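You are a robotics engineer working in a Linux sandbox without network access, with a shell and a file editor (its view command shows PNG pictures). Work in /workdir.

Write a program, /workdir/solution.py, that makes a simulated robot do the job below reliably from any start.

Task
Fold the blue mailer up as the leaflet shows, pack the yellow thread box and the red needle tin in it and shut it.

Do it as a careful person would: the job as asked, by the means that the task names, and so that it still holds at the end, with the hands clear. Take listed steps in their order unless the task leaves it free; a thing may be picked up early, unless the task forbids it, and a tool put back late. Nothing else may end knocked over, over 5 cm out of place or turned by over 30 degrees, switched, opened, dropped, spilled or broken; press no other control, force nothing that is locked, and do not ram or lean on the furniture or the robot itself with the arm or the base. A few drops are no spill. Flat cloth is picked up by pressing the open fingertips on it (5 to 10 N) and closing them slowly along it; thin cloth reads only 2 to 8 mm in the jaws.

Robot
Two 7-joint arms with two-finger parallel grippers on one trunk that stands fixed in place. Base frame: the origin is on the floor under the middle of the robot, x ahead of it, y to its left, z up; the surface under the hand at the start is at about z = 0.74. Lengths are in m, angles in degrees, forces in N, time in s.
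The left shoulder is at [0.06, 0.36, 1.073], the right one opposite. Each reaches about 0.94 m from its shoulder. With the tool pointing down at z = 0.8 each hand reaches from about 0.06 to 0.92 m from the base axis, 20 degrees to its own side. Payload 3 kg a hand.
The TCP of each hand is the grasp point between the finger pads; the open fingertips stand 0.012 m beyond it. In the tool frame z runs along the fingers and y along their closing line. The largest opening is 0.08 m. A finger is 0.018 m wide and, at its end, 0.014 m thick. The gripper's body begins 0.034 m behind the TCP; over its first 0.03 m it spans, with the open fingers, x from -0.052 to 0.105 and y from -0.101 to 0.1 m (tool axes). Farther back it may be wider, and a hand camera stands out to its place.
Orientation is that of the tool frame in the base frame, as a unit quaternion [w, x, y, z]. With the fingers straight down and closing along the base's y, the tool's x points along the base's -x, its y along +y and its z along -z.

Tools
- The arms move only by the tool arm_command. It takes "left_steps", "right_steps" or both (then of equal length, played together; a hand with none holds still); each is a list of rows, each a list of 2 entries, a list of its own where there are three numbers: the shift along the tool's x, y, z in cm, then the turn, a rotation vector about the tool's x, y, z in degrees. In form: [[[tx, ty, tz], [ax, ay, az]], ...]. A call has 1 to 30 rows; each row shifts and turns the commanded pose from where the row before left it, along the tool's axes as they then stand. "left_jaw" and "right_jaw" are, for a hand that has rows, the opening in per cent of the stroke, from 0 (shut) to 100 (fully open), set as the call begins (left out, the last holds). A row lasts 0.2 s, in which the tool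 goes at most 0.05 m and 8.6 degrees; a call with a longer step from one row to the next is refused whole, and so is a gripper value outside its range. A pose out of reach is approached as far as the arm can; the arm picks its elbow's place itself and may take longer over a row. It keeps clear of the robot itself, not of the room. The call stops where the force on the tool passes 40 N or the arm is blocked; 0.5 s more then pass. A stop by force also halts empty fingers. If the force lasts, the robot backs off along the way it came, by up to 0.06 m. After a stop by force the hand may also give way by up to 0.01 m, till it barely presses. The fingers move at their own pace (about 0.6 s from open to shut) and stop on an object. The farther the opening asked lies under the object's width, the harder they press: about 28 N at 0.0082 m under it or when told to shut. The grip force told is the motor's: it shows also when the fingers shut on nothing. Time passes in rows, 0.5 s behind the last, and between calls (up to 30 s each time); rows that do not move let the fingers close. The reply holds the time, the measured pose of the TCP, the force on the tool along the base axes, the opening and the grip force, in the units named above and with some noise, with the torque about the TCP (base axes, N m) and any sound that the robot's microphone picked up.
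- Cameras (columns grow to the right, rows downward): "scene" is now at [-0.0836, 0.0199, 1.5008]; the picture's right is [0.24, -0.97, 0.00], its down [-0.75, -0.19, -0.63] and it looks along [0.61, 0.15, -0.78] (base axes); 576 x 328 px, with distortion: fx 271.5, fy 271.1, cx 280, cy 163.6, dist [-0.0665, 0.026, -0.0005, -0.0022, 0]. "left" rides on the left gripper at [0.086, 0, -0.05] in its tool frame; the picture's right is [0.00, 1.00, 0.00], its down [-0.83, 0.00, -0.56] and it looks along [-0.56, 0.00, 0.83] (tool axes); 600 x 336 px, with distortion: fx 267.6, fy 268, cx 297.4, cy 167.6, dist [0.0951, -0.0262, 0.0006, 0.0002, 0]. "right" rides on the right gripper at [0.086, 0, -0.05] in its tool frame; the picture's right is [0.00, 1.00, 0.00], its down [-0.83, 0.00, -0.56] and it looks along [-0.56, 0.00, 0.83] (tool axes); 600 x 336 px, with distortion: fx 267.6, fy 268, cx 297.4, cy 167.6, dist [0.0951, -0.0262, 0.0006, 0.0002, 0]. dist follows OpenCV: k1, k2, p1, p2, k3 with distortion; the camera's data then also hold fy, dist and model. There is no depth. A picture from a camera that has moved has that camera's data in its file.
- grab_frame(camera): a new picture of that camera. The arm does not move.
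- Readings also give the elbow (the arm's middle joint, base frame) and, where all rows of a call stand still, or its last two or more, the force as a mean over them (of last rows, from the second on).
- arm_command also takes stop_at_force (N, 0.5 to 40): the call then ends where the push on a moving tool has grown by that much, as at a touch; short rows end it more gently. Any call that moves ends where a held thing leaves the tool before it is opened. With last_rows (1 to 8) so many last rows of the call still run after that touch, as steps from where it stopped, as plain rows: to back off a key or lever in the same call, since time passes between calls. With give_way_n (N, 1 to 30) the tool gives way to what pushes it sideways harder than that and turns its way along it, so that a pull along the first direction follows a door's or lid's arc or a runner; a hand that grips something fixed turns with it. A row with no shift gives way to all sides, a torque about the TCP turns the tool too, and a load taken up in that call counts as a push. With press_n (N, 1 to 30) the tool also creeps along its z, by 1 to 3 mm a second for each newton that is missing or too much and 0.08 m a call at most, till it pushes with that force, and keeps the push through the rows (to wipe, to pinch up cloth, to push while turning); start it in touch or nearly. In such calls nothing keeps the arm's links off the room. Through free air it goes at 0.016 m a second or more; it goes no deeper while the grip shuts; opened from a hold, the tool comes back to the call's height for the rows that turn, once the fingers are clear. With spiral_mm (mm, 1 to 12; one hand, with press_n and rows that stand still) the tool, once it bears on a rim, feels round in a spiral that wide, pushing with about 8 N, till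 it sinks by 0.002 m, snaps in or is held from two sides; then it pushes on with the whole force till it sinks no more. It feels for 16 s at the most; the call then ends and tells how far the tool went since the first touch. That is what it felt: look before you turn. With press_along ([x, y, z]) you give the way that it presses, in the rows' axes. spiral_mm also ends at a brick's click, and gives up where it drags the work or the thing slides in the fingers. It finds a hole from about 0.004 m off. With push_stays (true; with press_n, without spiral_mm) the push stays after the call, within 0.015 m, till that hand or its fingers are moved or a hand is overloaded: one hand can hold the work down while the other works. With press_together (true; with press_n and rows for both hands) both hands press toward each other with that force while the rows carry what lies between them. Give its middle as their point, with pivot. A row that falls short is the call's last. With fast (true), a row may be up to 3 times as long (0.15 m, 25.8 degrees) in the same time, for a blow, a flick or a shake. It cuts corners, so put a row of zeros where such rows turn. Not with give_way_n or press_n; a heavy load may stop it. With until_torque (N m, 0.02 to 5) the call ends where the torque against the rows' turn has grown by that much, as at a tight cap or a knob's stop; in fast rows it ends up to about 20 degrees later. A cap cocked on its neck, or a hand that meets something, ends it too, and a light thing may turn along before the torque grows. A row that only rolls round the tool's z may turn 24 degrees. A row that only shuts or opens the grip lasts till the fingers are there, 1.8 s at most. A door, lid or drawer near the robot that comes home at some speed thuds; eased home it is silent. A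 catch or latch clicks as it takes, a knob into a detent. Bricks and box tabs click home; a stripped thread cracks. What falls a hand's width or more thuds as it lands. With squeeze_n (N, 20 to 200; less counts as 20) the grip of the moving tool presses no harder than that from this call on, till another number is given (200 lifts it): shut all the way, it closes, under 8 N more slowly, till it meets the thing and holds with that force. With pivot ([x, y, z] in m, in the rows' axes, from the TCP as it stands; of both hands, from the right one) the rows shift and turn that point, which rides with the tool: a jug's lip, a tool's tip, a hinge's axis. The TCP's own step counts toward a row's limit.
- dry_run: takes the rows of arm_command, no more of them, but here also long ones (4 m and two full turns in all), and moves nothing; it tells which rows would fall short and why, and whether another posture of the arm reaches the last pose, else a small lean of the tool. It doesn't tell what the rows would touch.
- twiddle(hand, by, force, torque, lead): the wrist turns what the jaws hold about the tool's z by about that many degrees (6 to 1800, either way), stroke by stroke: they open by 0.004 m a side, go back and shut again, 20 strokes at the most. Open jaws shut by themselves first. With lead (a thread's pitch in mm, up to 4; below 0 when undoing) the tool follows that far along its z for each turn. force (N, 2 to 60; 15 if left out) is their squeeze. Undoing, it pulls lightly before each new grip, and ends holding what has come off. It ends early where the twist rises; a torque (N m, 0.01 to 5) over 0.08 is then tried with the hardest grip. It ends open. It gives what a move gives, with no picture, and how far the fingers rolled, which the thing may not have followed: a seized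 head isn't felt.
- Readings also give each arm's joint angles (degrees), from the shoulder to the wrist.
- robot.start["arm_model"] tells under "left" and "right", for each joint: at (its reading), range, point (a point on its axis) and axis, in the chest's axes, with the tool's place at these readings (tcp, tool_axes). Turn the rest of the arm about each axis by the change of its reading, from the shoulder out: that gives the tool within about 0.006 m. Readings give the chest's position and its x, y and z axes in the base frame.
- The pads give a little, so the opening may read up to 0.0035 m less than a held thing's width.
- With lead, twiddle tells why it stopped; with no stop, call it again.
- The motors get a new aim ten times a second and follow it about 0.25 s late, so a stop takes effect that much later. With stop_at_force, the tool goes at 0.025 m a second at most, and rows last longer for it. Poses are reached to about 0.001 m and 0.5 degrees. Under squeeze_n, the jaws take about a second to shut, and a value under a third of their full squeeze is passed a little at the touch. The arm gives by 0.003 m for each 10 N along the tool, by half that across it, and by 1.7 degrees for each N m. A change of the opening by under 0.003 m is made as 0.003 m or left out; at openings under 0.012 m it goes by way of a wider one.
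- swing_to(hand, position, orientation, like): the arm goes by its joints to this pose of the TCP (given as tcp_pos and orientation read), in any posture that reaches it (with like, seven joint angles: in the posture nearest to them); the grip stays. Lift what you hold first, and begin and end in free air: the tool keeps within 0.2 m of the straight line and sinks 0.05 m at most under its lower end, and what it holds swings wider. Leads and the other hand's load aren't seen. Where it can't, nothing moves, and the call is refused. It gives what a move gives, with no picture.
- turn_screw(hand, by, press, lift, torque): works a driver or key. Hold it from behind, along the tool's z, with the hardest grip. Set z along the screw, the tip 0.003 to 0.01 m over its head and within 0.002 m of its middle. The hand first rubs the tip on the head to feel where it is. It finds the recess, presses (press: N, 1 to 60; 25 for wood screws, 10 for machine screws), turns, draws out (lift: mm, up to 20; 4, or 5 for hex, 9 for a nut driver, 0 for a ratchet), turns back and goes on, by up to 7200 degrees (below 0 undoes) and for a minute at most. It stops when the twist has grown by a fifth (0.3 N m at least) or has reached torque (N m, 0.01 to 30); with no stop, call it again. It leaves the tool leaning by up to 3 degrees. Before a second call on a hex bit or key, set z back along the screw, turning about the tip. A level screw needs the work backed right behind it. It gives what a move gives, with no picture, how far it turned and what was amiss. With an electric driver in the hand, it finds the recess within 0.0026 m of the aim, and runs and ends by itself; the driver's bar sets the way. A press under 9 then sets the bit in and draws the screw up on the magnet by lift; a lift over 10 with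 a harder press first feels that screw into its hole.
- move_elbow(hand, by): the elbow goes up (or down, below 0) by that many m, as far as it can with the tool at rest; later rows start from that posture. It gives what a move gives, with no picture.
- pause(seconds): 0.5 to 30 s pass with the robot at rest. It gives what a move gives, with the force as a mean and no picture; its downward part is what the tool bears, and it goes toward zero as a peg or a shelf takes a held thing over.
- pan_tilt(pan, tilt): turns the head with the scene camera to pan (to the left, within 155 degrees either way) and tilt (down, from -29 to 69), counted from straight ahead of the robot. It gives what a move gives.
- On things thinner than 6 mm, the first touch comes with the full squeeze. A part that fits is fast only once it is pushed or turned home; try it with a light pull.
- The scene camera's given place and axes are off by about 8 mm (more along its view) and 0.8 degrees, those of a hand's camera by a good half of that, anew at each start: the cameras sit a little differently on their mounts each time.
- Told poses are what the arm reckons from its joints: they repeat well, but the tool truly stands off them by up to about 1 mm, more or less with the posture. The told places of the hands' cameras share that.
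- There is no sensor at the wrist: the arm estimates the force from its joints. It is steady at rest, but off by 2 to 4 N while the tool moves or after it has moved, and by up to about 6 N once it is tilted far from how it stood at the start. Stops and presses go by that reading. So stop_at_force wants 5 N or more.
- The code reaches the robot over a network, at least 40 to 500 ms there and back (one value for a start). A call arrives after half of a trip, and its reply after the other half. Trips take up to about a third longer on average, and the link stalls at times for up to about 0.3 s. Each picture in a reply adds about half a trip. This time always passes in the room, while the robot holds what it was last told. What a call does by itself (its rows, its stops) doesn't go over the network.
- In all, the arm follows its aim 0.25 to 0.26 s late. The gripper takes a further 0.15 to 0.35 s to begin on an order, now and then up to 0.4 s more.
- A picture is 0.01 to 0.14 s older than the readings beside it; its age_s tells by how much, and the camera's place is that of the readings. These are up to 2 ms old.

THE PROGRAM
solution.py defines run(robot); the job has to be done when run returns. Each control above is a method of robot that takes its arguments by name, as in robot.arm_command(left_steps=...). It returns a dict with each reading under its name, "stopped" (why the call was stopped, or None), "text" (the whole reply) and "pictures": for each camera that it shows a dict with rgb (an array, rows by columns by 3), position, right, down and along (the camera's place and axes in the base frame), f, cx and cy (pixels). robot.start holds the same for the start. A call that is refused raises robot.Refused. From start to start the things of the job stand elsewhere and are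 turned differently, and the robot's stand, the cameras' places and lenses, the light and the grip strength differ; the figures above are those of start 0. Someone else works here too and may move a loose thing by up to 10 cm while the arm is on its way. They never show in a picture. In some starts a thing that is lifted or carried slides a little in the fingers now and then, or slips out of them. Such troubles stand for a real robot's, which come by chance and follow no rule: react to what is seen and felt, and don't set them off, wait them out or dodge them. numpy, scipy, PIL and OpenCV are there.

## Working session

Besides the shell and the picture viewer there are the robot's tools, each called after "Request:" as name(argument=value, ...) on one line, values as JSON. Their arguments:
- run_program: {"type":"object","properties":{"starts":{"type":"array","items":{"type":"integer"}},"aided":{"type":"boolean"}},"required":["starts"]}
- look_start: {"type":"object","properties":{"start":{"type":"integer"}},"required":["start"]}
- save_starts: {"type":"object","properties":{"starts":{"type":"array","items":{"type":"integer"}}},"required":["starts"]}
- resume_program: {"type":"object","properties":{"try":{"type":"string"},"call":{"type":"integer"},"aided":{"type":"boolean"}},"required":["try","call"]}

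Start 0 reads:
time_s: 0.0
left_tcp_pos: [0.463, 0.3267, 0.9946]
left_orientation: [0.001, 0.001, 1.0, 0.0]
left_wrist_force: [0.0, 0.0, 0.0]
left_torque: [0.0, 0.0, 0.0]
left_finger_gap: 0.0801
left_finger_force: 0.1
left_joint angles: [0.6, -18.9, 4.3, 151.1, 1.8, 47.6, 3.3]
left_elbow: [0.0359, 0.3539, 1.3992]
right_tcp_pos: [0.6711, -0.1666, 0.9796]
right_orientation: [0.0, 0.0, 1.0, 0.0]
right_wrist_force: [0.0, 0.0, 0.0]
right_torque: [0.0, 0.0, 0.0]
right_finger_gap: 0.0801
right_finger_force: 0.0
right_joint angles: [13.5, 21.1, 4.5, 103.8, -1.9, 55.2, 18.8]
right_elbow: [0.244, -0.3089, 1.3379]
chest position: [0.0001, -0.0001, 1.0731]
chest axes: [[1.0, 0.0, 0.0], [0.0, 1.0, 0.0], [0.0, 0.0, 1.0]]
head pan, tilt: [13.9, 50.9]
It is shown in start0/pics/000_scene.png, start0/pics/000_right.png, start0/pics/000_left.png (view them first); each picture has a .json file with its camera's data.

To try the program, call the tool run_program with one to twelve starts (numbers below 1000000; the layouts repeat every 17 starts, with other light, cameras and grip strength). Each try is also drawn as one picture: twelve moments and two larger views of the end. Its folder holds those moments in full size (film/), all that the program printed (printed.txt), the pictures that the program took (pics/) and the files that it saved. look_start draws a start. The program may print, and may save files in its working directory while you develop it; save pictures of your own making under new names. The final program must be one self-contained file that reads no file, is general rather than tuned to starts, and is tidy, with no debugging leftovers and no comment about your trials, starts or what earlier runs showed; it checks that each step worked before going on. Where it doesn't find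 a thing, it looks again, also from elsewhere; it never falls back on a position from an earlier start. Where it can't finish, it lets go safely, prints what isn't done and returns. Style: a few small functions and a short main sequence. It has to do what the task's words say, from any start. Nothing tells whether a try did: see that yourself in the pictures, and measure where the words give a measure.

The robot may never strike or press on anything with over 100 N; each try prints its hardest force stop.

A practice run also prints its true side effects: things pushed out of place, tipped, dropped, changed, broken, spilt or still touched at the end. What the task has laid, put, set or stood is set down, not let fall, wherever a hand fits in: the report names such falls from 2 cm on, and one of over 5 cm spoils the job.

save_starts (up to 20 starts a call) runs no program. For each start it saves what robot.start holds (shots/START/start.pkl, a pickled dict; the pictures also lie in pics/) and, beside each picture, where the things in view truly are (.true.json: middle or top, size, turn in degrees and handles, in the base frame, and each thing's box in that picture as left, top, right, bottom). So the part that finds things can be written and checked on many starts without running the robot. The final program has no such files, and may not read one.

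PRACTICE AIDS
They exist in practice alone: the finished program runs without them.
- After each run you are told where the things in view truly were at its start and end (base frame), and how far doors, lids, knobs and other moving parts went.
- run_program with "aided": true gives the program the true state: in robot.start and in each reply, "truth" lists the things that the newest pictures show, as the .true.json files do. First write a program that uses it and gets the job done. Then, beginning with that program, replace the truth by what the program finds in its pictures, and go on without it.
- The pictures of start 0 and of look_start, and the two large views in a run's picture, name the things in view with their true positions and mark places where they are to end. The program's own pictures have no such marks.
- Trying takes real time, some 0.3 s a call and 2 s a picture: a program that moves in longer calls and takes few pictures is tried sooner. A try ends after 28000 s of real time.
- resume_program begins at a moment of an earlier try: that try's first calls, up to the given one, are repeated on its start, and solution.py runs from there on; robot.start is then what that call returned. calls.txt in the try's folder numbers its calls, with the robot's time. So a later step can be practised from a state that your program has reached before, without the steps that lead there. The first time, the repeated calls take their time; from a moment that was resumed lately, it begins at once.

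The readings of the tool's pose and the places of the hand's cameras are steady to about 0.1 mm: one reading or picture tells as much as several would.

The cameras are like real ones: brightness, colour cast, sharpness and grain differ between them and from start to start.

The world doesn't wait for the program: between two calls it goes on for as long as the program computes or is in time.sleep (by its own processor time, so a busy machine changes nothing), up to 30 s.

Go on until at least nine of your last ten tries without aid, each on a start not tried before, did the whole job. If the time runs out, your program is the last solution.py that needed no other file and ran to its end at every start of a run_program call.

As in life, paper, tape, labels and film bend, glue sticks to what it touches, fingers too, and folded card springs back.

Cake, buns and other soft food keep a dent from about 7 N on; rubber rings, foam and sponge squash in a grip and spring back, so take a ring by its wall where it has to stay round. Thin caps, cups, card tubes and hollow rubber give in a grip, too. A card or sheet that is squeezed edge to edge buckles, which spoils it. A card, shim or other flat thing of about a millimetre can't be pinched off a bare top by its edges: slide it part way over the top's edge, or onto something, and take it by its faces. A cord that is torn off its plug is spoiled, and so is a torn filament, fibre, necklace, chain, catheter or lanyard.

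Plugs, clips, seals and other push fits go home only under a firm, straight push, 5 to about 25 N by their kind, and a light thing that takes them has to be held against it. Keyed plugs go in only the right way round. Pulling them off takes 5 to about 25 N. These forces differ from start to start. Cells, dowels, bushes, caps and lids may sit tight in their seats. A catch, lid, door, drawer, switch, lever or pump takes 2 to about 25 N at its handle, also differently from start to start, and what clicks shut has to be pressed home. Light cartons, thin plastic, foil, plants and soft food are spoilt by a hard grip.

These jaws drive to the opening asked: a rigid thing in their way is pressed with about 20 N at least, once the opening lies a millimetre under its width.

```bash
cd /workdir; ls -laR . | head -50; cat start0/pics/*.json; nproc; free -g; python3 -V; pip list 2>/dev/null
```

```text
.:
total 16
drwxr-xr-x  4 agent agent 4096 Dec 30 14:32 .
drwxr-xr-x 22 root  root  4096 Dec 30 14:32 ..
drwxr-xr-x  2 agent agent 4096 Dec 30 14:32 pics
drwxr-xr-x  3 agent agent 4096 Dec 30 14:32 start0

./pics:
total 8
drwxr-xr-x 2 agent agent 4096 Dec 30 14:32 .
drwxr-xr-x 4 agent agent 4096 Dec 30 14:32 ..

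./start0:
total 12
drwxr-xr-x 3 agent agent 4096 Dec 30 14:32 .
drwxr-xr-x 4 agent agent 4096 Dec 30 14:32 ..
drwxr-xr-x 2 agent agent 4096 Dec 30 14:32 pics

./start0/pics:
total 944
drwxr-xr-x 2 agent agent   4096 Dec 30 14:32 .
drwxr-xr-x 3 agent agent   4096 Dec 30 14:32 ..
-rw-r--r-- 1 agent agent    272 Jan  1  1970 000_left.json
-rw-r--r-- 1 agent agent 339267 Jan  1  1970 000_left.png
-rw-r--r-- 1 agent agent    273 Jan  1  1970 000_right.json
-rw-r--r-- 1 agent agent 279915 Jan  1  1970 000_right.png
-rw-r--r-- 1 agent agent    278 Jan  1  1970 000_scene.json
-rw-r--r-- 1 agent agent 322787 Jan  1  1970 000_scene.png
{"position": [0.3764, 0.3268, 1.0449], "right": [0.0007, 1.0, 0.001], "down": [0.8252, -0.0011, 0.5647], "along": [0.5647, 0.0004, -0.8252], "f": 267.6, "cx": 297.4, "cy": 167.6, "fy": 268.0, "dist": [0.0951, -0.0262, 0.0006, 0.0002, 0], "model": "radial", "age_s": 0.027}{"position": [0.5835, -0.1678, 1.0309], "right": [-0.0005, 1.0, -0.0001], "down": [0.8265, 0.0005, 0.563], "along": [0.563, 0.0002, -0.8265], "f": 267.6, "cx": 297.4, "cy": 167.6, "fy": 268.0, "dist": [0.0951, -0.0262, 0.0006, 0.0002, 0], "model": "radial", "age_s": 0.024}{"position": [-0.0836, 0.0199, 1.5008], "right": [0.2395, -0.9709, 0.0], "down": [-0.7531, -0.1858, -0.6311], "along": [0.6128, 0.1512, -0.7757], "f": 271.5, "cx": 280.0, "cy": 163.6, "fy": 271.1, "dist": [-0.0665, 0.026, -0.0005, -0.0022, 0], "model": "radial", "age_s": 0.016}2
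               total        used        free      shared  buff/cache   available
Mem:               3           0           3           0           0           3
Swap:              0           0           0
Python 3.13.15
```

View /workdir/start0/pics/000_scene.png

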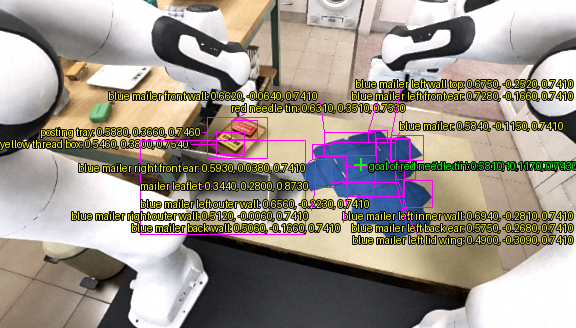

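View /workdir/start0/pics/000_right.png

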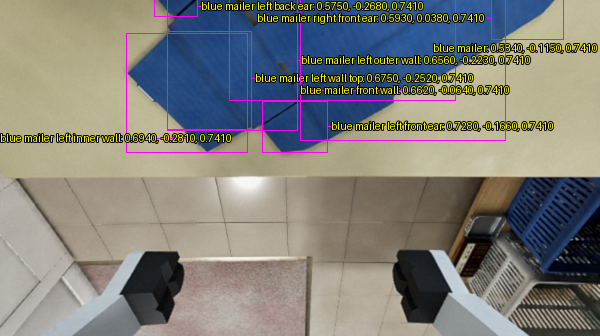

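View /workdir/start0/pics/000_left.png

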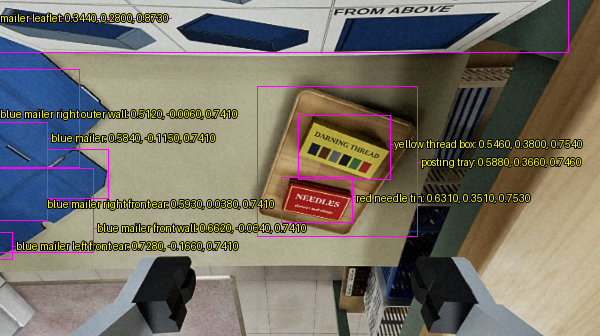

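Request:
save_starts(starts=[0,1,2,3,4,5,6,7,8,9,10,11,12,13,14,15,16])

```text
shots/0: start.pkl, pics/000_scene.true.json, pics/000_right.true.json, pics/000_left.true.json
shots/1: start.pkl, pics/000_scene.true.json, pics/000_right.true.json, pics/000_left.true.json
shots/2: start.pkl, pics/000_scene.true.json, pics/000_right.true.json, pics/000_left.true.json
shots/3: start.pkl, pics/000_scene.true.json, pics/000_right.true.json, pics/000_left.true.json
shots/4: start.pkl, pics/000_scene.true.json, pics/000_right.true.json, pics/000_left.true.json
shots/5: start.pkl, pics/000_scene.true.json, pics/000_right.true.json, pics/000_left.true.json
shots/6: start.pkl, pics/000_scene.true.json, pics/000_right.true.json, pics/000_left.true.json
shots/7: start.pkl, pics/000_scene.true.json, pics/000_right.true.json, pics/000_left.true.json
shots/8: start.pkl, pics/000_scene.true.json, pics/000_right.true.json, pics/000_left.true.json
shots/9: start.pkl, pics/000_scene.true.json, pics/000_right.true.json, pics/000_left.true.json
shots/10: start.pkl, pics/000_scene.true.json, pics/000_right.true.json, pics/000_left.true.json
shots/11: start.pkl, pics/000_scene.true.json, pics/000_right.true.json, pics/000_left.true.json
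shots/12: start.pkl, pics/000_scene.true.json, pics/000_right.true.json, pics/000_left.true.json
shots/13: start.pkl, pics/000_scene.true.json, pics/000_right.true.json, pics/000_left.true.json
shots/14: start.pkl, pics/000_scene.true.json, pics/000_right.true.json, pics/000_left.true.json
shots/15: start.pkl, pics/000_scene.true.json, pics/000_right.true.json, pics/000_left.true.json
shots/16: start.pkl, pics/000_scene.true.json, pics/000_right.true.json, pics/000_left.true.json
```

```bash
cd /workdir; ls -R shots | head -30; cat shots/0/pics/*scene.true.json; python3 -c "
import cv2, scipy, numpy, PIL; print(cv2.__version__, scipy.__version__, numpy.__version__, PIL.__version__)
import importlib
for m in ['matplotlib','mujoco','sklearn','skimage','torch','numba']:
    print(m, importlib.util.find_spec(m))"
```

```text
shots:
0
1
10
11
12
13
14
15
16
2
3
4
5
6
7
8
9

shots/0:
pics
start.pkl

shots/0/pics:
000_left.json
000_left.png
000_left.true.json
000_right.json
000_right.png
000_right.true.json
{"time_s": 0.0, "things": [{"name": "blue mailer", "centre": [0.584, -0.115, 0.741], "size": [0.196, 0.123, 0.003], "yaw": 123.0, "tilt": 0, "foot_top_z": [0.74, 0.743], "box": [331, 142, 395, 182]}, {"name": "yellow thread box", "centre": [0.546, 0.38, 0.754], "size": [0.1, 0.046, 0.02], "yaw": 68.0, "tilt": 0, "foot_top_z": [0.744, 0.764], "box": [216, 132, 244, 154]}, {"name": "blue mailer inside", "top": [0.581, -0.117, 0.743], "size": [0.152, 0.096], "yaw": 123.0}, {"name": "red needle tin", "centre": [0.631, 0.351, 0.753], "size": [0.09, 0.052, 0.018], "yaw": 75.0, "tilt": 0, "foot_top_z": [0.744, 0.762], "box": [231, 120, 257, 139]}, {"name": "mailer leaflet", "centre": [0.344, 0.28, 0.873], "size": [0.42, 0.193, 0.265], "yaw": 90.0, "tilt": 0, "foot_top_z": [0.74,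 1.005], "box": [140, 140, 305, 234]}, {"name": "blue mailer left front ear", "centre": [0.728, -0.166, 0.741], "handles": [[0.737, -0.187, 0.741]], "moves": "turns", "axis": [-0.83, -0.55, 0.0], "pivot": [0.715, -0.142, 0.741], "now": -0.0, "shut_open": [90.0, 0.0], "box": [368, 130, 387, 142]}, {"name": "blue mailer left outer wall", "centre": [0.656, -0.223, 0.741], "moves": "turns", "axis": [-0.83, -0.55, 0.0], "pivot": [0.638, -0.197, 0.741], "now": 0.0, "shut_open": [90.0, 0.0], "box": [376, 138, 409, 166]}, {"name": "blue mailer left wall top", "centre": [0.675, -0.252, 0.741], "moves": "turns", "axis": [-0.83, -0.55, 0.0], "pivot": [0.673, -0.249, 0.741], "now": 0.0, "shut_open": [90.0, 0.0], "box": [390, 139, 410, 160]}, {"name": "blue mailer front wall", "centre": [0.662, -0.064, 0.741], "moves": "turns", "axis": [0.55, -0.83, 0.0], "pivot": [0.635, -0.081, 0.741], "now": 0.0, "shut_open": [90.0, 0.0], "box": [324, 132, 375, 155]}, {"name": "blue mailer left inner wall", "centre": [0.694, -0.281, 0.741], "handles": [[0.707, -0.3, 0.741]], "moves": "turns", "axis": [-0.83, -0.55, 0.0], "pivot": [0.677, -0.255, 0.741], "now": 0.0, "shut_open": [90.0, 0.0], "box": [391, 135, 423, 160]}, {"name": "blue mailer left back ear", "centre": [0.575, -0.268, 0.741], "handles": [[0.591, -0.284, 0.741]], "moves": "turns", "axis": [-0.83, -0.55, 0.0], "pivot": [0.558, -0.246, 0.741], "now": 0.0, "shut_open": [90.0, 0.0], "box": [395, 163, 415, 179]}, {"name": "posting tray", "centre": [0.588, 0.366, 0.746], "size": [0.15, 0.2, 0.013], "yaw": 71.0, "tilt": 0, "foot_top_z": [0.74, 0.753], "box": [207, 117, 267, 158]}, {"name": "blue mailer back wall", "centre": [0.506, -0.166, 0.741], "moves": "turns", "axis": [-0.55, 0.83, 0.0], "pivot": [0.533, -0.149, 0.741], "now": -0.0, "shut_open":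 [90.0, 0.0], "box": [347, 166, 404, 196]}, {"name": "blue mailer right front ear", "centre": [0.593, 0.038, 0.741], "handles": [[0.578, 0.054, 0.741]], "moves": "turns", "axis": [0.83, 0.55, 0.0], "pivot": [0.61, 0.016, 0.741], "now": -0.0, "shut_open": [90.0, 0.0], "box": [312, 144, 331, 159]}, {"name": "blue mailer right outer wall", "centre": [0.512, -0.006, 0.741], "moves": "turns", "axis": [0.83, 0.55, 0.0], "pivot": [0.53, -0.033, 0.741], "now": 0.0, "shut_open": [90.0, 0.0], "box": [315, 156, 346, 187]}, {"name": "blue mailer left lid wing", "centre": [0.49, -0.309, 0.741], "handles": [[0.492, -0.335, 0.741]], "moves": "turns", "axis": [-0.83, -0.55, 0.0], "pivot": [0.48, -0.288, 0.741], "now": 0.0, "shut_open": [90.0, 0.0], "box": [403, 180, 432, 207]}]}4.12.0 1.16.1 2.3.5 12.3.0
matplotlib None
sklearn None
skimage None
torch None
numba None
```

```bash
cd /workdir; cat > tools_show.py <<'E'
import json,sys,glob
for s in sys.argv[1:]:
    seen={}
    for f in sorted(glob.glob(f'shots/{s}/pics/*.true.json')):
        for t in json.load(open(f))['things']:
            t.pop('box',None); seen[t['name']]=t
    print('start',s)
    for k,t in sorted(seen.items()): print('  ',t)
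E
python3 tools_show.py 0 1; python3 -c "
import pickle
d=pickle.load(open('shots/0/start.pkl','rb'))
for k,v in d.items():
    if k=='pictures':
        for c,p in v.items(): print(c,{a:(b if a!='rgb' else b.shape) for a,b in p.items()})
    else: print(k,v)
"
python3 - <<'E'
import cv2,numpy as np
ims=[cv2.imread(f'/workdir/shots/{s}/pics/000_scene.png') for s in range(17)]
print([i.shape for i in ims])
ims=[cv2.resize(i,(576,328)) for i in ims]
for k in range(2):
    sub=ims[k*9:(k+1)*9]
    while len(sub)<9: sub.append(np.zeros_like(ims[0]))
    cv2.imwrite(f'/workdir/pics/scenes{k}.png',np.vstack([np.hstack(sub[i*3:i*3+3]) for i in range(3)]))
E
```

```text
start 0
   {'name': 'blue mailer', 'centre': [0.584, -0.115, 0.741], 'size': [0.196, 0.123, 0.003], 'yaw': 123.0, 'tilt': 0, 'foot_top_z': [0.74, 0.743]}
   {'name': 'blue mailer back wall', 'centre': [0.506, -0.166, 0.741], 'moves': 'turns', 'axis': [-0.55, 0.83, 0.0], 'pivot': [0.533, -0.149, 0.741], 'now': -0.0, 'shut_open': [90.0, 0.0]}
   {'name': 'blue mailer front wall', 'centre': [0.662, -0.064, 0.741], 'moves': 'turns', 'axis': [0.55, -0.83, 0.0], 'pivot': [0.635, -0.081, 0.741], 'now': 0.0, 'shut_open': [90.0, 0.0]}
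   {'name': 'blue mailer inside', 'top': [0.581, -0.117, 0.743], 'size': [0.152, 0.096], 'yaw': 123.0}
   {'name': 'blue mailer left back ear', 'centre': [0.575, -0.268, 0.741], 'handles': [[0.591, -0.284, 0.741]], 'moves': 'turns', 'axis': [-0.83, -0.55, 0.0], 'pivot': [0.558, -0.246, 0.741], 'now': 0.0, 'shut_open': [90.0, 0.0]}
   {'name': 'blue mailer left front ear', 'centre': [0.728, -0.166, 0.741], 'handles': [[0.737, -0.187, 0.741]], 'moves': 'turns', 'axis': [-0.83, -0.55, 0.0], 'pivot': [0.715, -0.142, 0.741], 'now': -0.0, 'shut_open': [90.0, 0.0]}
   {'name': 'blue mailer left inner wall', 'centre': [0.694, -0.281, 0.741], 'handles': [[0.707, -0.3, 0.741]], 'moves': 'turns', 'axis': [-0.83, -0.55, 0.0], 'pivot': [0.677, -0.255, 0.741], 'now': 0.0, 'shut_open': [90.0, 0.0]}
   {'name': 'blue mailer left lid wing', 'centre': [0.49, -0.309, 0.741], 'handles': [[0.492, -0.335, 0.741]], 'moves': 'turns', 'axis': [-0.83, -0.55, 0.0], 'pivot': [0.48, -0.288, 0.741], 'now': 0.0, 'shut_open': [90.0, 0.0]}
   {'name': 'blue mailer left outer wall', 'centre': [0.656, -0.223, 0.741], 'moves': 'turns', 'axis': [-0.83, -0.55, 0.0], 'pivot': [0.638, -0.197, 0.741], 'now': 0.0, 'shut_open': [90.0, 0.0]}
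   {'name': 'blue mailer left wall top', 'centre': [0.675, -0.252, 0.741], 'moves': 'turns', 'axis': [-0.83, -0.55, 0.0], 'pivot': [0.673, -0.249, 0.741], 'now': 0.0, 'shut_open': [90.0, 0.0]}
   {'name': 'blue mailer right front ear', 'centre': [0.593, 0.038, 0.741], 'handles': [[0.578, 0.054, 0.741]], 'moves': 'turns', 'axis': [0.83, 0.55, 0.0], 'pivot': [0.61, 0.016, 0.741], 'now': -0.0, 'shut_open': [90.0, 0.0]}
   {'name': 'blue mailer right outer wall', 'centre': [0.512, -0.006, 0.741], 'moves': 'turns', 'axis': [0.83, 0.55, 0.0], 'pivot': [0.53, -0.033, 0.741], 'now': 0.0, 'shut_open': [90.0, 0.0]}
   {'name': 'mailer leaflet', 'centre': [0.344, 0.28, 0.873], 'size': [0.42, 0.193, 0.265], 'yaw': 90.0, 'tilt': 0, 'foot_top_z': [0.74, 1.005]}
   {'name': 'posting tray', 'centre': [0.588, 0.366, 0.746], 'size': [0.15, 0.2, 0.013], 'yaw': 71.0, 'tilt': 0, 'foot_top_z': [0.74, 0.753]}
   {'name': 'red needle tin', 'centre': [0.631, 0.351, 0.753], 'size': [0.09, 0.052, 0.018], 'yaw': 75.0, 'tilt': 0, 'foot_top_z': [0.744, 0.762]}
   {'name': 'yellow thread box', 'centre': [0.546, 0.38, 0.754], 'size': [0.1, 0.046, 0.02], 'yaw': 68.0, 'tilt': 0, 'foot_top_z': [0.744, 0.764]}
start 1
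   {'name': 'blue mailer', 'centre': [0.684, -0.203, 0.741], 'size': [0.196, 0.123, 0.003], 'yaw': 72.0, 'tilt': 0, 'foot_top_z': [0.74, 0.743]}
   {'name': 'blue mailer back wall', 'centre': [0.595, -0.174, 0.741], 'moves': 'turns', 'axis': [0.31, 0.95, 0.0], 'pivot': [0.625, -0.184, 0.741], 'now': -0.0, 'shut_open': [90.0, 0.0]}
   {'name': 'blue mailer front wall', 'centre': [0.772, -0.231, 0.741], 'moves': 'turns', 'axis': [-0.31, -0.95, 0.0], 'pivot': [0.742, -0.222, 0.741], 'now': 0.0, 'shut_open': [90.0, 0.0]}
   {'name': 'blue mailer inside', 'top': [0.68, -0.202, 0.743], 'size': [0.152, 0.096], 'yaw': 72.0}
   {'name': 'blue mailer left back ear', 'centre': [0.559, -0.291, 0.741], 'handles': [[0.556, -0.313, 0.741]], 'moves': 'turns', 'axis': [-0.95, 0.31, 0.0], 'pivot': [0.566, -0.264, 0.741], 'now': 0.0, 'shut_open': [90.0, 0.0]}
   {'name': 'blue mailer left front ear', 'centre': [0.734, -0.347, 0.741], 'handles': [[0.723, -0.367, 0.741]], 'moves': 'turns', 'axis': [-0.95, 0.31, 0.0], 'pivot': [0.744, -0.322, 0.741], 'now': -0.0, 'shut_open': [90.0, 0.0]}
   {'name': 'blue mailer left inner wall', 'centre': [0.623, -0.392, 0.741], 'handles': [[0.615, -0.414, 0.741]], 'moves': 'turns', 'axis': [-0.95, 0.31, 0.0], 'pivot': [0.632, -0.363, 0.741], 'now': 0.0, 'shut_open': [90.0, 0.0]}
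   {'name': 'blue mailer left lid wing', 'centre': [0.474, -0.251, 0.741], 'handles': [[0.454, -0.268, 0.741]], 'moves': 'turns', 'axis': [-0.95, 0.31, 0.0], 'pivot': [0.483, -0.229, 0.741], 'now': 0.0, 'shut_open': [90.0, 0.0]}
   {'name': 'blue mailer left outer wall', 'centre': [0.644, -0.326, 0.741], 'moves': 'turns', 'axis': [-0.95, 0.31, 0.0], 'pivot': [0.654, -0.296, 0.741], 'now': 0.0, 'shut_open': [90.0, 0.0]}
   {'name': 'blue mailer left wall top', 'centre': [0.633, -0.36, 0.741], 'moves': 'turns', 'axis': [-0.95, 0.31, 0.0], 'pivot': [0.634, -0.356, 0.741], 'now': 0.0, 'shut_open': [90.0, 0.0]}
   {'name': 'blue mailer lid', 'centre': [0.508, -0.146, 0.741], 'moves': 'turns', 'axis': [0.31, 0.95, 0.0], 'pivot': [0.565, -0.164, 0.741], 'now': -0.0, 'shut_open': [90.0, 0.0]}
   {'name': 'blue mailer right back ear', 'centre': [0.634, -0.058, 0.741], 'handles': [[0.645, -0.038, 0.741]], 'moves': 'turns', 'axis': [0.95, -0.31, 0.0], 'pivot': [0.624, -0.084, 0.741], 'now': 0.0, 'shut_open': [90.0, 0.0]}
   {'name': 'blue mailer right outer wall', 'centre': [0.724, -0.079, 0.741], 'moves': 'turns', 'axis': [0.95, -0.31, 0.0], 'pivot': [0.714, -0.109, 0.741], 'now': 0.0, 'shut_open': [90.0, 0.0]}
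   {'name': 'posting tray', 'centre': [0.59, 0.25, 0.746], 'size': [0.15, 0.2, 0.013], 'yaw': -101.0, 'tilt': 0, 'foot_top_z': [0.74, 0.753]}
   {'name': 'red needle tin', 'centre': [0.546, 0.259, 0.753], 'size': [0.09, 0.052, 0.018], 'yaw': -97.0, 'tilt': 0, 'foot_top_z': [0.744, 0.762]}
   {'name': 'yellow thread box', 'centre': [0.634, 0.242, 0.754], 'size': [0.1, 0.046, 0.02], 'yaw': -104.0, 'tilt': 0, 'foot_top_z': [0.744, 0.764]}
stopped None
text time_s: 0.0
left_tcp_pos: [0.463, 0.3267, 0.9946]
left_orientation: [0.001, 0.001, 1.0, 0.0]
left_wrist_force: [0.0, 0.0, 0.0]
left_torque: [0.0, 0.0, 0.0]
left_finger_gap: 0.0801
left_finger_force: 0.1
left_joint angles: [0.6, -18.9, 4.3, 151.1, 1.8, 47.6, 3.3]
left_elbow: [0.0359, 0.3539, 1.3992]
right_tcp_pos: [0.6711, -0.1666, 0.9796]
right_orientation: [0.0, 0.0, 1.0, 0.0]
right_wrist_force: [0.0, 0.0, 0.0]
right_torque: [0.0, 0.0, 0.0]
right_finger_gap: 0.0801
right_finger_force: 0.0
right_joint angles: [13.5, 21.1, 4.5, 103.8, -1.9, 55.2, 18.8]
right_elbow: [0.244, -0.3089, 1.3379]
chest position: [0.0001, -0.0001, 1.0731]
chest axes: [[1.0, 0.0, 0.0], [0.0, 1.0, 0.0], [0.0, 0.0, 1.0]]
head pan, tilt: [13.9, 50.9]
time_s 0.0
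left_tcp_pos [0.463, 0.3267, 0.9946]
left_orientation [0.001, 0.001, 1.0, 0.0]
left_wrist_force [0.0, 0.0, 0.0]
left_torque [0.0, 0.0, 0.0]
left_finger_gap 0.0801
left_finger_force 0.1
left_joint angles [0.6, -18.9, 4.3, 151.1, 1.8, 47.6, 3.3]
left_elbow [0.0359, 0.3539, 1.3992]
right_tcp_pos [0.6711, -0.1666, 0.9796]
right_orientation [0.0, 0.0, 1.0, 0.0]
right_wrist_force [0.0, 0.0, 0.0]
right_torque [0.0, 0.0, 0.0]
right_finger_gap 0.0801
right_finger_force 0.0
right_joint angles [13.5, 21.1, 4.5, 103.8, -1.9, 55.2, 18.8]
right_elbow [0.244, -0.3089, 1.3379]
chest position [0.0001, -0.0001, 1.0731]
chest axes [[1.0, 0.0, 0.0], [0.0, 1.0, 0.0], [0.0, 0.0, 1.0]]
head pan, tilt [13.9, 50.9]
scene {'position': array([-0.0836,  0.0199,  1.5008]), 'right': array([ 0.2395, -0.9709,  0.    ]), 'down': array([-0.7531, -0.1858, -0.6311]), 'along': array([ 0.6128,  0.1512, -0.7757]), 'f': 271.5, 'cx': 280.0, 'cy': 163.6, 'fy': 271.1, 'dist': array([-0.0665,  0.026 , -0.0005, -0.0022,  0.    ]), 'model': 'radial', 'age_s': 0.016, 'rgb': (328, 576, 3)}
right {'position': array([ 0.5835, -0.1678,  1.0309]), 'right': array([-5.e-04,  1.e+00, -1.e-04]), 'down': array([8.265e-01, 5.000e-04, 5.630e-01]), 'along': array([ 5.630e-01,  2.000e-04, -8.265e-01]), 'f': 267.6, 'cx': 297.4, 'cy': 167.6, 'fy': 268.0, 'dist': array([ 0.0951, -0.0262,  0.0006,  0.0002,  0.    ]), 'model': 'radial', 'age_s': 0.024, 'rgb': (336, 600, 3)}
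left {'position': array([0.3764, 0.3268, 1.0449]), 'right': array([7.e-04, 1.e+00, 1.e-03]), 'down': array([ 0.8252, -0.0011,  0.5647]), 'along': array([ 5.647e-01,  4.000e-04, -8.252e-01]), 'f': 267.6, 'cx': 297.4, 'cy': 167.6, 'fy': 268.0, 'dist': array([ 0.0951, -0.0262,  0.0006,  0.0002,  0.    ]), 'model': 'radial', 'age_s': 0.027, 'rgb': (336, 600, 3)}
arm_model {'left': {'at': [0.55, -18.85, 4.26, 151.07, 1.79, 47.64, 3.31], 'range': [[-164.0, 164.0], [-99.0, 99.0], [-164.0, 164.0], [6.0, 174.0], [-164.0, 164.0], [-33.0, 179.0], [-209.0, 119.0]], 'point': [[0.06, 0.36, 0.0], [0.06, 0.36, 0.0], [-0.0421, 0.361, 0.299], [0.0357, 0.3541, 0.3256], [0.3746, 0.3317, 0.1285], [0.3746, 0.3317, 0.1285], [0.4627, 0.3266, 0.0216]], 'axis': [[0.0, 0.0, -1.0], [0.0096, 1.0, 0.0], [0.3231, -0.0031, -0.9464], [0.0798, 0.9965, 0.024], [-0.7389, 0.043, 0.6724], [0.0589, 0.9983, 0.0008], [-0.0019, -0.0007, 1.0]], 'slides': [False, False, False, False, False, False, False], 'tcp': [0.4629, 0.3267, -0.0784], 'tool_axes': [[-1.0, 0.0011, -0.0019], [0.0011, 1.0, 0.0007], [0.0019, 0.0007, -1.0]]}, 'right': {'at': [13.51, 21.12, 4.47, 103.77, -1.95, 55.19, 18.78], 'range': [[-164.0, 164.0], [-99.0, 99.0], [-164.0, 164.0], [6.0, 174.0], [-164.0, 164.0], [-33.0, 179.0], [-209.0, 119.0]], 'point': [[0.06, -0.36, 0.0], [0.06, -0.36, 0.0], [0.1707, -0.3334, 0.2948], [0.2438, -0.3092, 0.2651], [0.5877, -0.1951, 0.1136], [0.5877, -0.1951, 0.1136], [0.671, -0.1667, 0.0066]], 'axis': [[0.0, 0.0, 1.0], [-0.2337, 0.9723, 0.0], [0.3503, 0.0842, 0.9328], [-0.3037, 0.9524, 0.0281], [0.7772, 0.2646, -0.5709], [-0.3222, 0.9467, 0.0002], [-0.0002, 0.0001, -1.0]], 'slides': [False, False, False, False, False, False, False], 'tcp': [0.671, -0.1667, -0.0934], 'tool_axes': [[-1.0, -0.0002, 0.0002], [-0.0002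, 1.0, 0.0001], [-0.0002, 0.0001, -1.0]]}}
[(328, 576, 3), (328, 576, 3), (328, 576, 3), (328, 576, 3), (328, 576, 3), (328, 576, 3), (328, 576, 3), (328, 576, 3), (328, 576, 3), (328, 576, 3), (328, 576, 3), (328, 576, 3), (328, 576, 3), (328, 576, 3), (328, 576, 3), (328, 576, 3), (328, 576, 3)]
```

View /workdir/pics/scenes0.png

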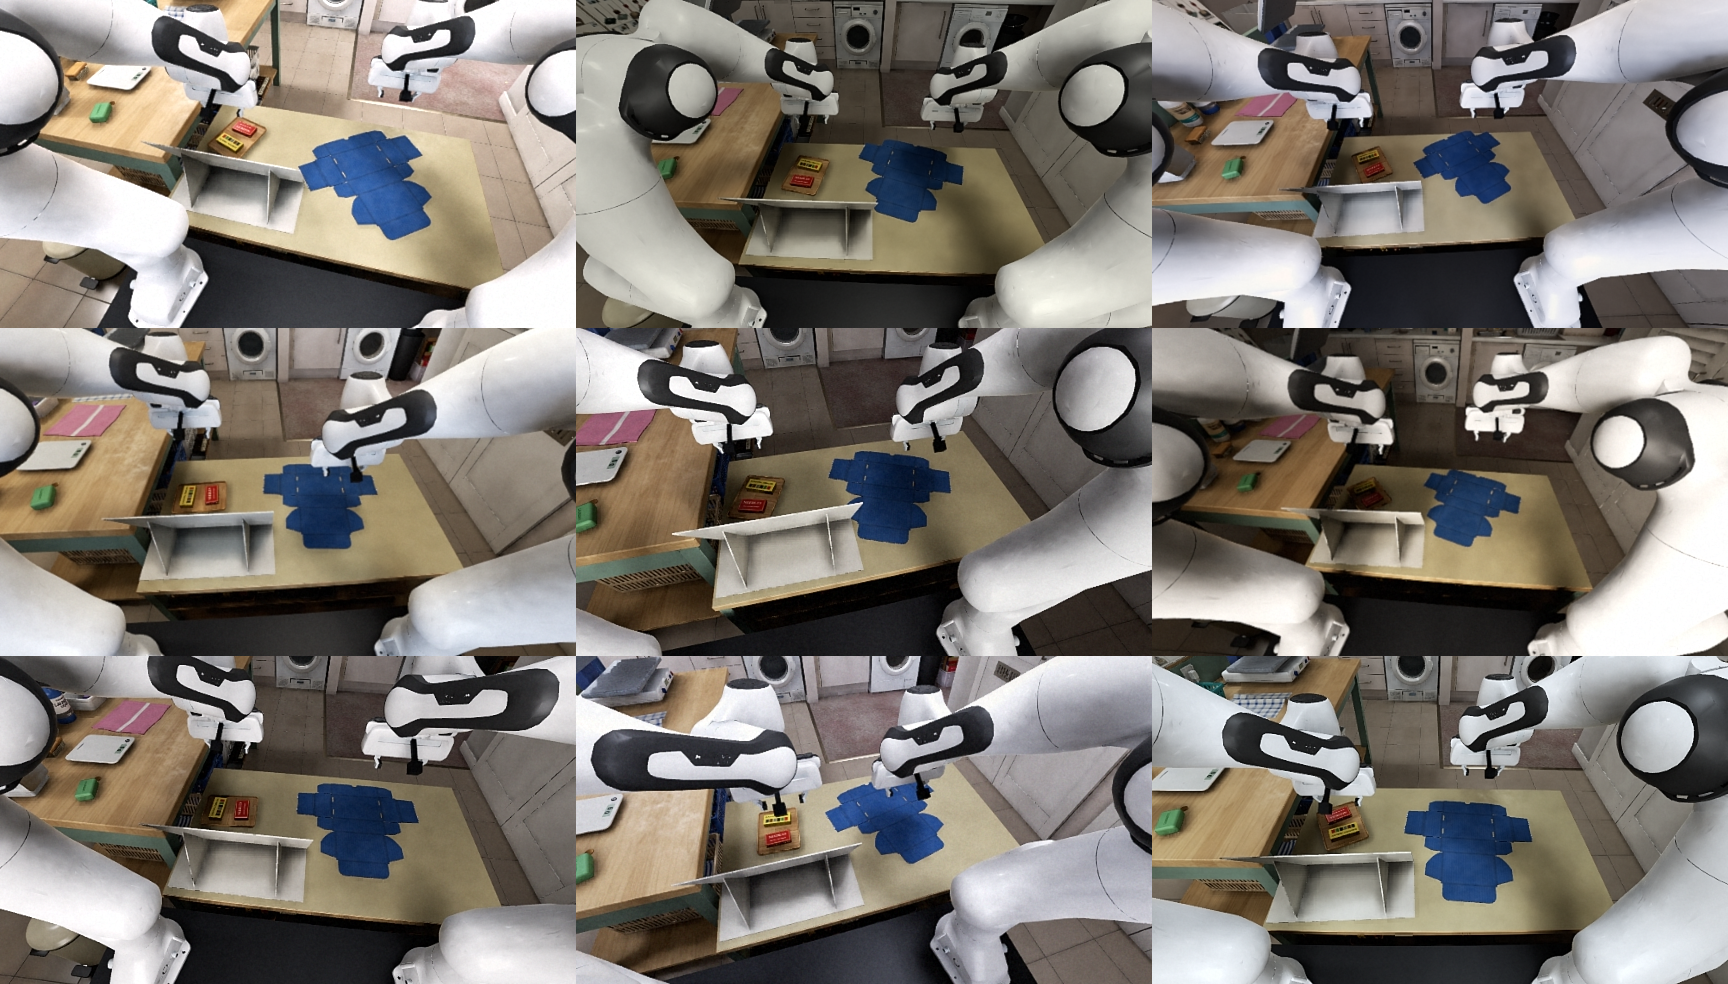

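View /workdir/pics/scenes1.png

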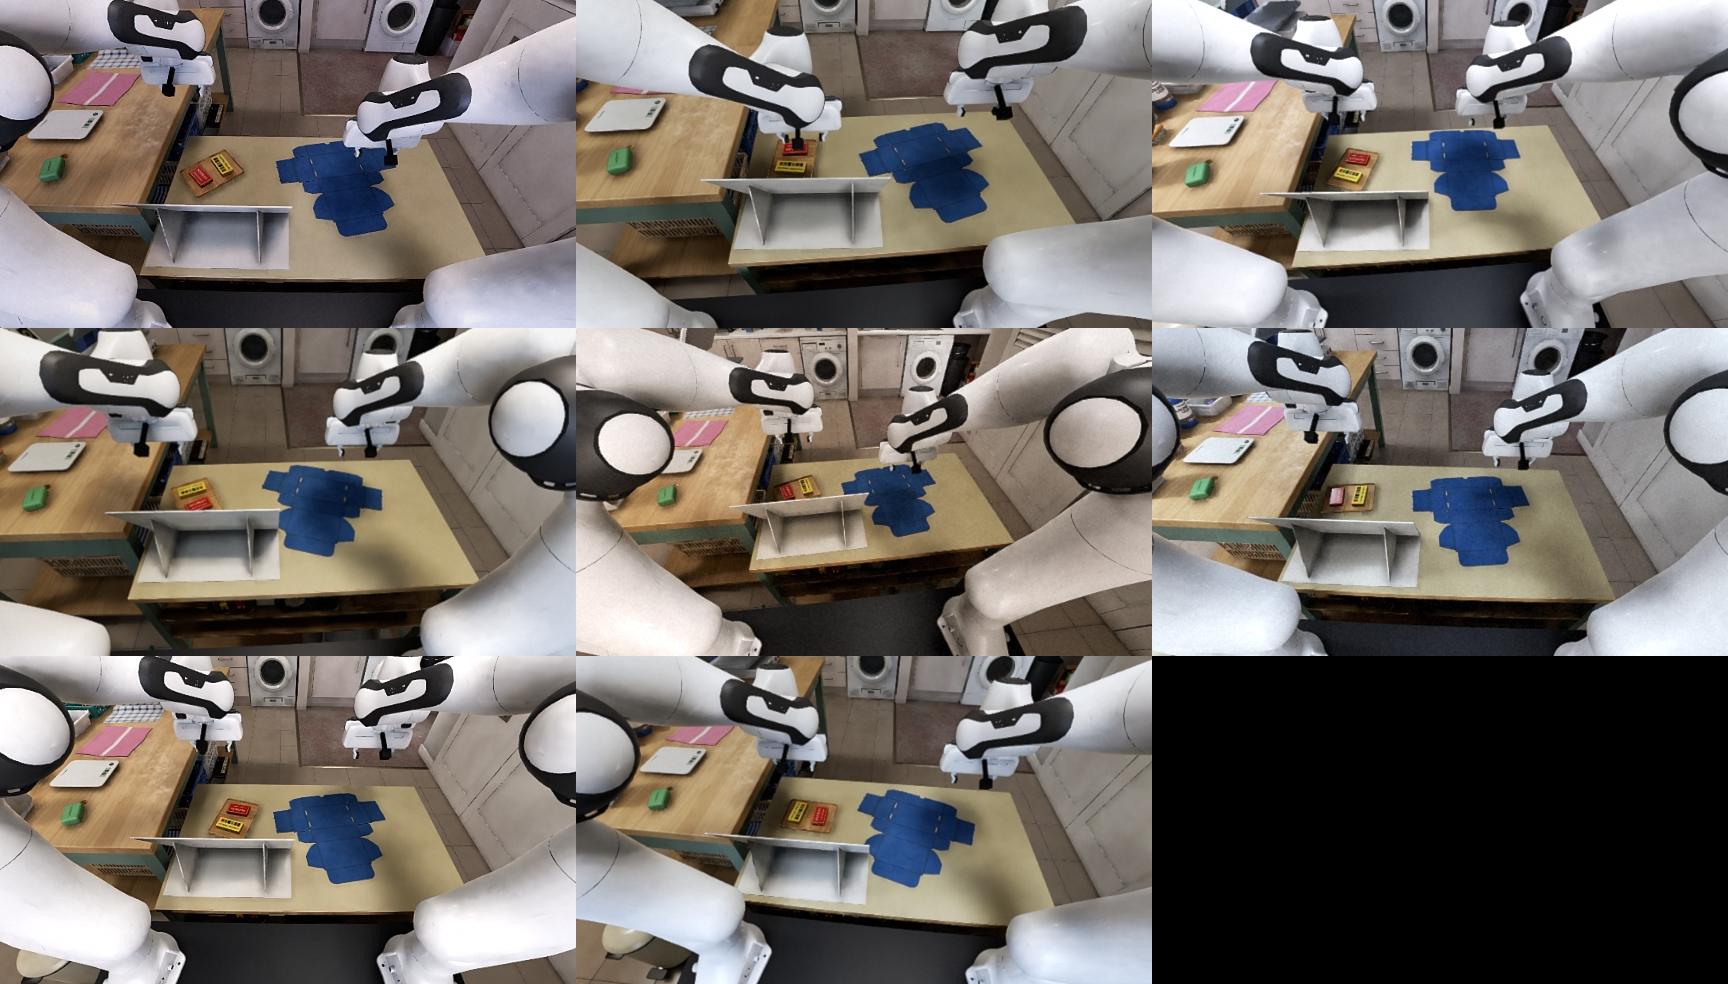

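```bash
cd /workdir; python3 - <<'E'
import json,glob,numpy as np,pickle
parts={}
for s in range(17):
    seen={}
    for f in sorted(glob.glob(f'shots/{s}/pics/*.true.json')):
        for t in json.load(open(f))['things']:
            t.pop('box',None); seen[t['name']]=t
    m=seen['blue mailer']
    d=pickle.load(open(f'shots/{s}/start.pkl','rb'))
    g=lambda n:(seen[n]['centre'],seen[n]['yaw'],seen[n]['size']) if n in seen else None
    print(s,'M',m['centre'],m['yaw'],m['size'],'Y',g('yellow thread box'),'R',g('red needle tin'),'\n    L',g('mailer leaflet'),'T',g('posting tray'),d['left_tcp_pos'],d['right_tcp_pos'],d['chest position'])
    a=np.radians(m['yaw']-90)
    R=np.array([[np.cos(a),np.sin(a),0],[-np.sin(a),np.cos(a),0],[0,0,1]])
    for k,t in seen.items():
        if 'pivot' in t:
            p=parts.setdefault(k,{'c':[],'p':[],'h':[],'a':[],'so':t['shut_open']})
            p['c'].append(R@(np.array(t['centre'])-m['centre'])); p['p'].append(R@(np.array(t['pivot'])-m['centre'])); p['a'].append(R@np.array(t['axis']))
            if 'handles' in t: p['h'].append(R@(np.array(t['handles'][0])-m['centre']))
np.set_printoptions(precision=1,suppress=True)
for k,p in sorted(parts.items()):
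    print(k,len(p['c']),'c',np.mean(p['c'],0)*1000,'piv',np.mean(p['p'],0)*1000,'ax',np.mean(p['a'],0),'h',np.mean(p['h'],0)*1000 if p['h'] else None,p['so'])
E
```

```text
0 M [0.584, -0.115, 0.741] 123.0 [0.196, 0.123, 0.003] Y ([0.546, 0.38, 0.754], 68.0, [0.1, 0.046, 0.02]) R ([0.631, 0.351, 0.753], 75.0, [0.09, 0.052, 0.018]) 
    L ([0.344, 0.28, 0.873], 90.0, [0.42, 0.193, 0.265]) T ([0.588, 0.366, 0.746], 71.0, [0.15, 0.2, 0.013]) [0.463, 0.3267, 0.9946] [0.6711, -0.1666, 0.9796] [0.0001, -0.0001, 1.0731]
1 M [0.684, -0.203, 0.741] 72.0 [0.196, 0.123, 0.003] Y ([0.634, 0.242, 0.754], -104.0, [0.1, 0.046, 0.02]) R ([0.546, 0.259, 0.753], -97.0, [0.09, 0.052, 0.018]) 
    L None T ([0.59, 0.25, 0.746], -101.0, [0.15, 0.2, 0.013]) [0.647, 0.2029, 0.9876] [0.6237, -0.2846, 0.9918] [0.0001, 0.0001, 1.073]
2 M [0.65, -0.157, 0.741] 117.0 [0.196, 0.123, 0.003] Y ([0.63, 0.291, 0.754], -67.0, [0.1, 0.046, 0.02]) R ([0.548, 0.252, 0.753], -60.0, [0.09, 0.052, 0.018]) 
    L ([0.339, 0.238, 0.873], 92.0, [0.42, 0.193, 0.265]) T ([0.589, 0.271, 0.746], -64.0, [0.15, 0.2, 0.013]) [0.5101, 0.2788, 1.0542] [0.5153, -0.2095, 1.0741] [0.0, -0.0001, 1.073]
3 M [0.666, -0.219, 0.741] 86.0 [0.196, 0.123, 0.003] Y ([0.617, 0.304, 0.754], 0.0, [0.1, 0.046, 0.02]) R ([0.621, 0.214, 0.753], 7.0, [0.09, 0.052, 0.018]) 
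    L ([0.383, 0.193, 0.873], 90.0, [0.42, 0.193, 0.265]) T ([0.619, 0.259, 0.746], 3.0, [0.15, 0.2, 0.013]) [0.614, 0.2239, 1.0396] [0.4734, -0.2253, 0.9944] [0.0, 0.0002, 1.073]
4 M [0.637, -0.314, 0.741] 69.0 [0.196, 0.123, 0.003] Y ([0.665, 0.167, 0.754], -112.0, [0.1, 0.046, 0.02]) R ([0.579, 0.197, 0.753], -105.0, [0.09, 0.052, 0.018]) 
    L ([0.372, 0.085, 0.873], 90.0, [0.42, 0.193, 0.265]) T ([0.622, 0.182, 0.746], -109.0, [0.15, 0.2, 0.013]) [0.596, 0.1668, 0.9987] [0.5118, -0.3511, 0.9868] [0.0, 0.0001, 1.0728]
5 M [0.69, -0.123, 0.741] 72.0 [0.196, 0.123, 0.003] Y ([0.657, 0.392, 0.754], -53.0, [0.1, 0.046, 0.02]) R ([0.588, 0.334, 0.753], -46.0, [0.09, 0.052, 0.018]) 
    L ([0.373, 0.285, 0.873], 92.0, [0.42, 0.193, 0.265]) T ([0.623, 0.363, 0.746], -50.0, [0.15, 0.2, 0.013]) [0.524, 0.2772, 1.078] [0.6665, -0.1537, 1.0586] [0.0001, -0.0, 1.0731]
6 M [0.63, -0.211, 0.741] 91.0 [0.196, 0.123, 0.003] Y ([0.549, 0.314, 0.754], 0.0, [0.1, 0.046, 0.02]) R ([0.554, 0.224, 0.753], 7.0, [0.09, 0.052, 0.018]) 
    L ([0.322, 0.185, 0.873], 90.0, [0.42, 0.193, 0.265]) T ([0.552, 0.269, 0.746], 3.0, [0.15, 0.2, 0.013]) [0.5363, 0.2281, 1.0449] [0.4756, -0.2263, 1.0768] [0.0, 0.0, 1.073]
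7 M [0.628, -0.319, 0.741] 103.0 [0.196, 0.123, 0.003] Y ([0.629, 0.098, 0.754], -96.0, [0.1, 0.046, 0.02]) R ([0.539, 0.103, 0.753], -89.0, [0.09, 0.052, 0.018]) 
    L ([0.322, 0.085, 0.873], 90.0, [0.42, 0.193, 0.265]) T ([0.584, 0.1, 0.746], -93.0, [0.15, 0.2, 0.013]) [0.4087, 0.0361, 1.0484] [0.4201, -0.2995, 0.9967] [0.0, -0.0, 1.0731]
8 M [0.589, -0.159, 0.741] 85.0 [0.196, 0.123, 0.003] Y ([0.545, 0.286, 0.754], 113.0, [0.1, 0.046, 0.02]) R ([0.626, 0.325, 0.753], 120.0, [0.09, 0.052, 0.018]) 
    L ([0.328, 0.241, 0.873], 93.0, [0.42, 0.193, 0.265]) T ([0.586, 0.305, 0.746], 116.0, [0.15, 0.2, 0.013]) [0.4604, 0.2269, 0.9883] [0.6047, -0.1749, 0.9826] [0.0001, -0.0, 1.073]
9 M [0.64, -0.213, 0.741] 101.0 [0.196, 0.123, 0.003] Y ([0.616, 0.226, 0.754], -144.0, [0.1, 0.046, 0.02]) R ([0.559, 0.296, 0.753], -137.0, [0.09, 0.052, 0.018]) 
    L None T ([0.588, 0.261, 0.746], -141.0, [0.15, 0.2, 0.013]) [0.6236, 0.2929, 1.0697] [0.4749, -0.2677, 0.9732] [0.0, -0.0, 1.0728]
10 M [0.637, -0.321, 0.741] 105.0 [0.196, 0.123, 0.003] Y ([0.572, 0.151, 0.754], 81.0, [0.1, 0.046, 0.02]) R ([0.662, 0.142, 0.753], 88.0, [0.09, 0.052, 0.018]) 
    L ([0.375, 0.081, 0.873], 87.0, [0.42, 0.193, 0.265]) T ([0.617, 0.147, 0.746], 84.0, [0.15, 0.2, 0.013]) [0.4794, 0.0759, 0.9796] [0.4707, -0.3754, 1.051] [0.0001, 0.0001, 1.073]
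11 M [0.659, -0.204, 0.741] 87.0 [0.196, 0.123, 0.003] Y ([0.54, 0.273, 0.754], 69.0, [0.1, 0.046, 0.02]) R ([0.625, 0.246, 0.753], 76.0, [0.09, 0.052, 0.018]) 
    L ([0.336, 0.183, 0.873], 87.0, [0.42, 0.193, 0.265]) T ([0.583, 0.259, 0.746], 72.0, [0.15, 0.2, 0.013]) [0.54, 0.2113, 1.0334] [0.5051, -0.2195, 1.024] [0.0, 0.0, 1.0729]
12 M [0.723, -0.212, 0.741] 73.0 [0.196, 0.123, 0.003] Y ([0.724, 0.288, 0.754], -68.0, [0.1, 0.046, 0.02]) R ([0.643, 0.25, 0.753], -61.0, [0.09, 0.052, 0.018]) 
    L ([0.444, 0.178, 0.873], 89.0, [0.42, 0.193, 0.265]) T None [0.5335, 0.2665, 1.082] [0.597, -0.2696, 1.0134] [0.0, 0.0001, 1.073]
13 M [0.687, -0.242, 0.741] 97.0 [0.196, 0.123, 0.003] Y ([0.695, 0.163, 0.754], -163.0, [0.1, 0.046, 0.02]) R ([0.665, 0.248, 0.753], -156.0, [0.09, 0.052, 0.018]) 
    L ([0.439, 0.125, 0.873], 91.0, [0.42, 0.193, 0.265]) T ([0.68, 0.206, 0.746], -160.0, [0.15, 0.2, 0.013]) [0.6255, 0.1446, 1.0641] [0.524, -0.2426, 0.986] [0.0002, 0.0002, 1.0731]
14 M [0.654, -0.115, 0.741] 96.0 [0.196, 0.123, 0.003] Y ([0.635, 0.323, 0.754], -177.0, [0.1, 0.046, 0.02]) R ([0.626, 0.412, 0.753], -170.0, [0.09, 0.052, 0.018]) 
    L ([0.367, 0.279, 0.873], 90.0, [0.42, 0.193, 0.265]) T None [0.5585, 0.3333, 1.0731] [0.5807, -0.2187, 0.9858] [-0.0001, -0.0, 1.0733]
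15 M [0.602, -0.197, 0.741] 99.0 [0.196, 0.123, 0.003] Y ([0.534, 0.206, 0.754], 72.0, [0.1, 0.046, 0.02]) R ([0.62, 0.182, 0.753], 79.0, [0.09, 0.052, 0.018]) 
    L ([0.341, 0.179, 0.873], 90.0, [0.42, 0.193, 0.265]) T ([0.577, 0.194, 0.746], 75.0, [0.15, 0.2, 0.013]) [0.6089, 0.2265, 1.0593] [0.5915, -0.2813, 1.0503] [0.0001, 0.0002, 1.0731]
16 M [0.606, -0.151, 0.741] 73.0 [0.196, 0.123, 0.003] Y ([0.571, 0.315, 0.754], -7.0, [0.1, 0.046, 0.02]) R ([0.565, 0.225, 0.753], 0.0, [0.09, 0.052, 0.018]) 
    L ([0.321, 0.229, 0.873], 91.0, [0.42, 0.193, 0.265]) T ([0.568, 0.27, 0.746], -4.0, [0.15, 0.2, 0.013]) [0.5232, 0.262, 1.0284] [0.5213, -0.264, 1.0215] [0.0001, -0.0, 1.0731]
blue mailer back wall 17 c [-93.3  -0.1   0. ] piv [-61.5  -0.1   0. ] ax [-0.  1.  0.] h None [90.0, 0.0]
blue mailer front wall 8 c [92.5  0.3  0. ] piv [61.4  0.3  0. ] ax [ 0. -1.  0.] h None [90.0, 0.0]
blue mailer left back ear 17 c [ -91.5 -122.6    0. ] piv [-93.5 -95.    0. ] ax [-1. -0.  0.] h [ -87.4 -144.6    0. ] [90.0, 0.0]
blue mailer left front ear 9 c [  92. -122.    0.] piv [ 94.1 -94.6   0. ] ax [-1.  0.  0.] h [  88.  -144.2    0. ] [90.0, 0.0]
blue mailer left inner wall 9 c [   0. -199.    0.] piv [   0.1 -168.1    0. ] ax [-1.  0.  0.] h [   0.2 -222.2    0. ] [90.0, 0.0]
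blue mailer left lid wing 15 c [-185.2 -110.7    0. ] piv [-182.6  -87.2    0. ] ax [-1. -0.  0.] h [-198.1 -133.2    0. ] [90.0, 0.0]
blue mailer left outer wall 16 c [   0.2 -130.     0. ] piv [  0.1 -98.4   0. ] ax [-1. -0.  0.] h None [90.0, 0.0]
blue mailer left wall top 12 c [   0.3 -164.9    0. ] piv [   0.3 -161.3    0. ] ax [-1. -0.  0.] h None [90.0, 0.0]
blue mailer lid 15 c [-184.4   -0.3    0. ] piv [-124.6   -0.1    0. ] ax [-0.  1.  0.] h None [90.0, 0.0]
blue mailer right back ear 15 c [-91.8 122.2   0. ] piv [-93.8  94.9   0. ] ax [1. 0. 0.] h [-87.9 144.4   0. ] [90.0, 0.0]
blue mailer right front ear 2 c [ 90.7 123.4   0. ] piv [93.1 95.6  0. ] ax [1. 0. 0.] h [ 86.8 145.1   0. ] [90.0, 0.0]
blue mailer right inner wall 3 c [ -0.1 199.    0. ] piv [ -0.3 167.7   0. ] ax [ 1. -0.  0.] h [  0.1 222.5   0. ] [90.0, 0.0]
blue mailer right lid wing 8 c [-185.8  109.9    0. ] piv [-183.1   86.5    0. ] ax [1. 0. 0.] h [-198.6  132.4    0. ] [90.0, 0.0]
blue mailer right outer wall 12 c [ -0.7 130.    0. ] piv [-0.4 98.2  0. ] ax [1. 0. 0.] h None [90.0, 0.0]
blue mailer right wall top 5 c [ -0.8 164.5   0. ] piv [ -0.7 161.3   0. ] ax [1. 0. 0.] h None [90.0, 0.0]
blue mailer tuck flap 11 c [-272.1    0.     0. ] piv [-243.9   -0.1    0. ] ax [0. 1. 0.] h [-292.2    0.1    0. ] [90.0, 0.0]
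```

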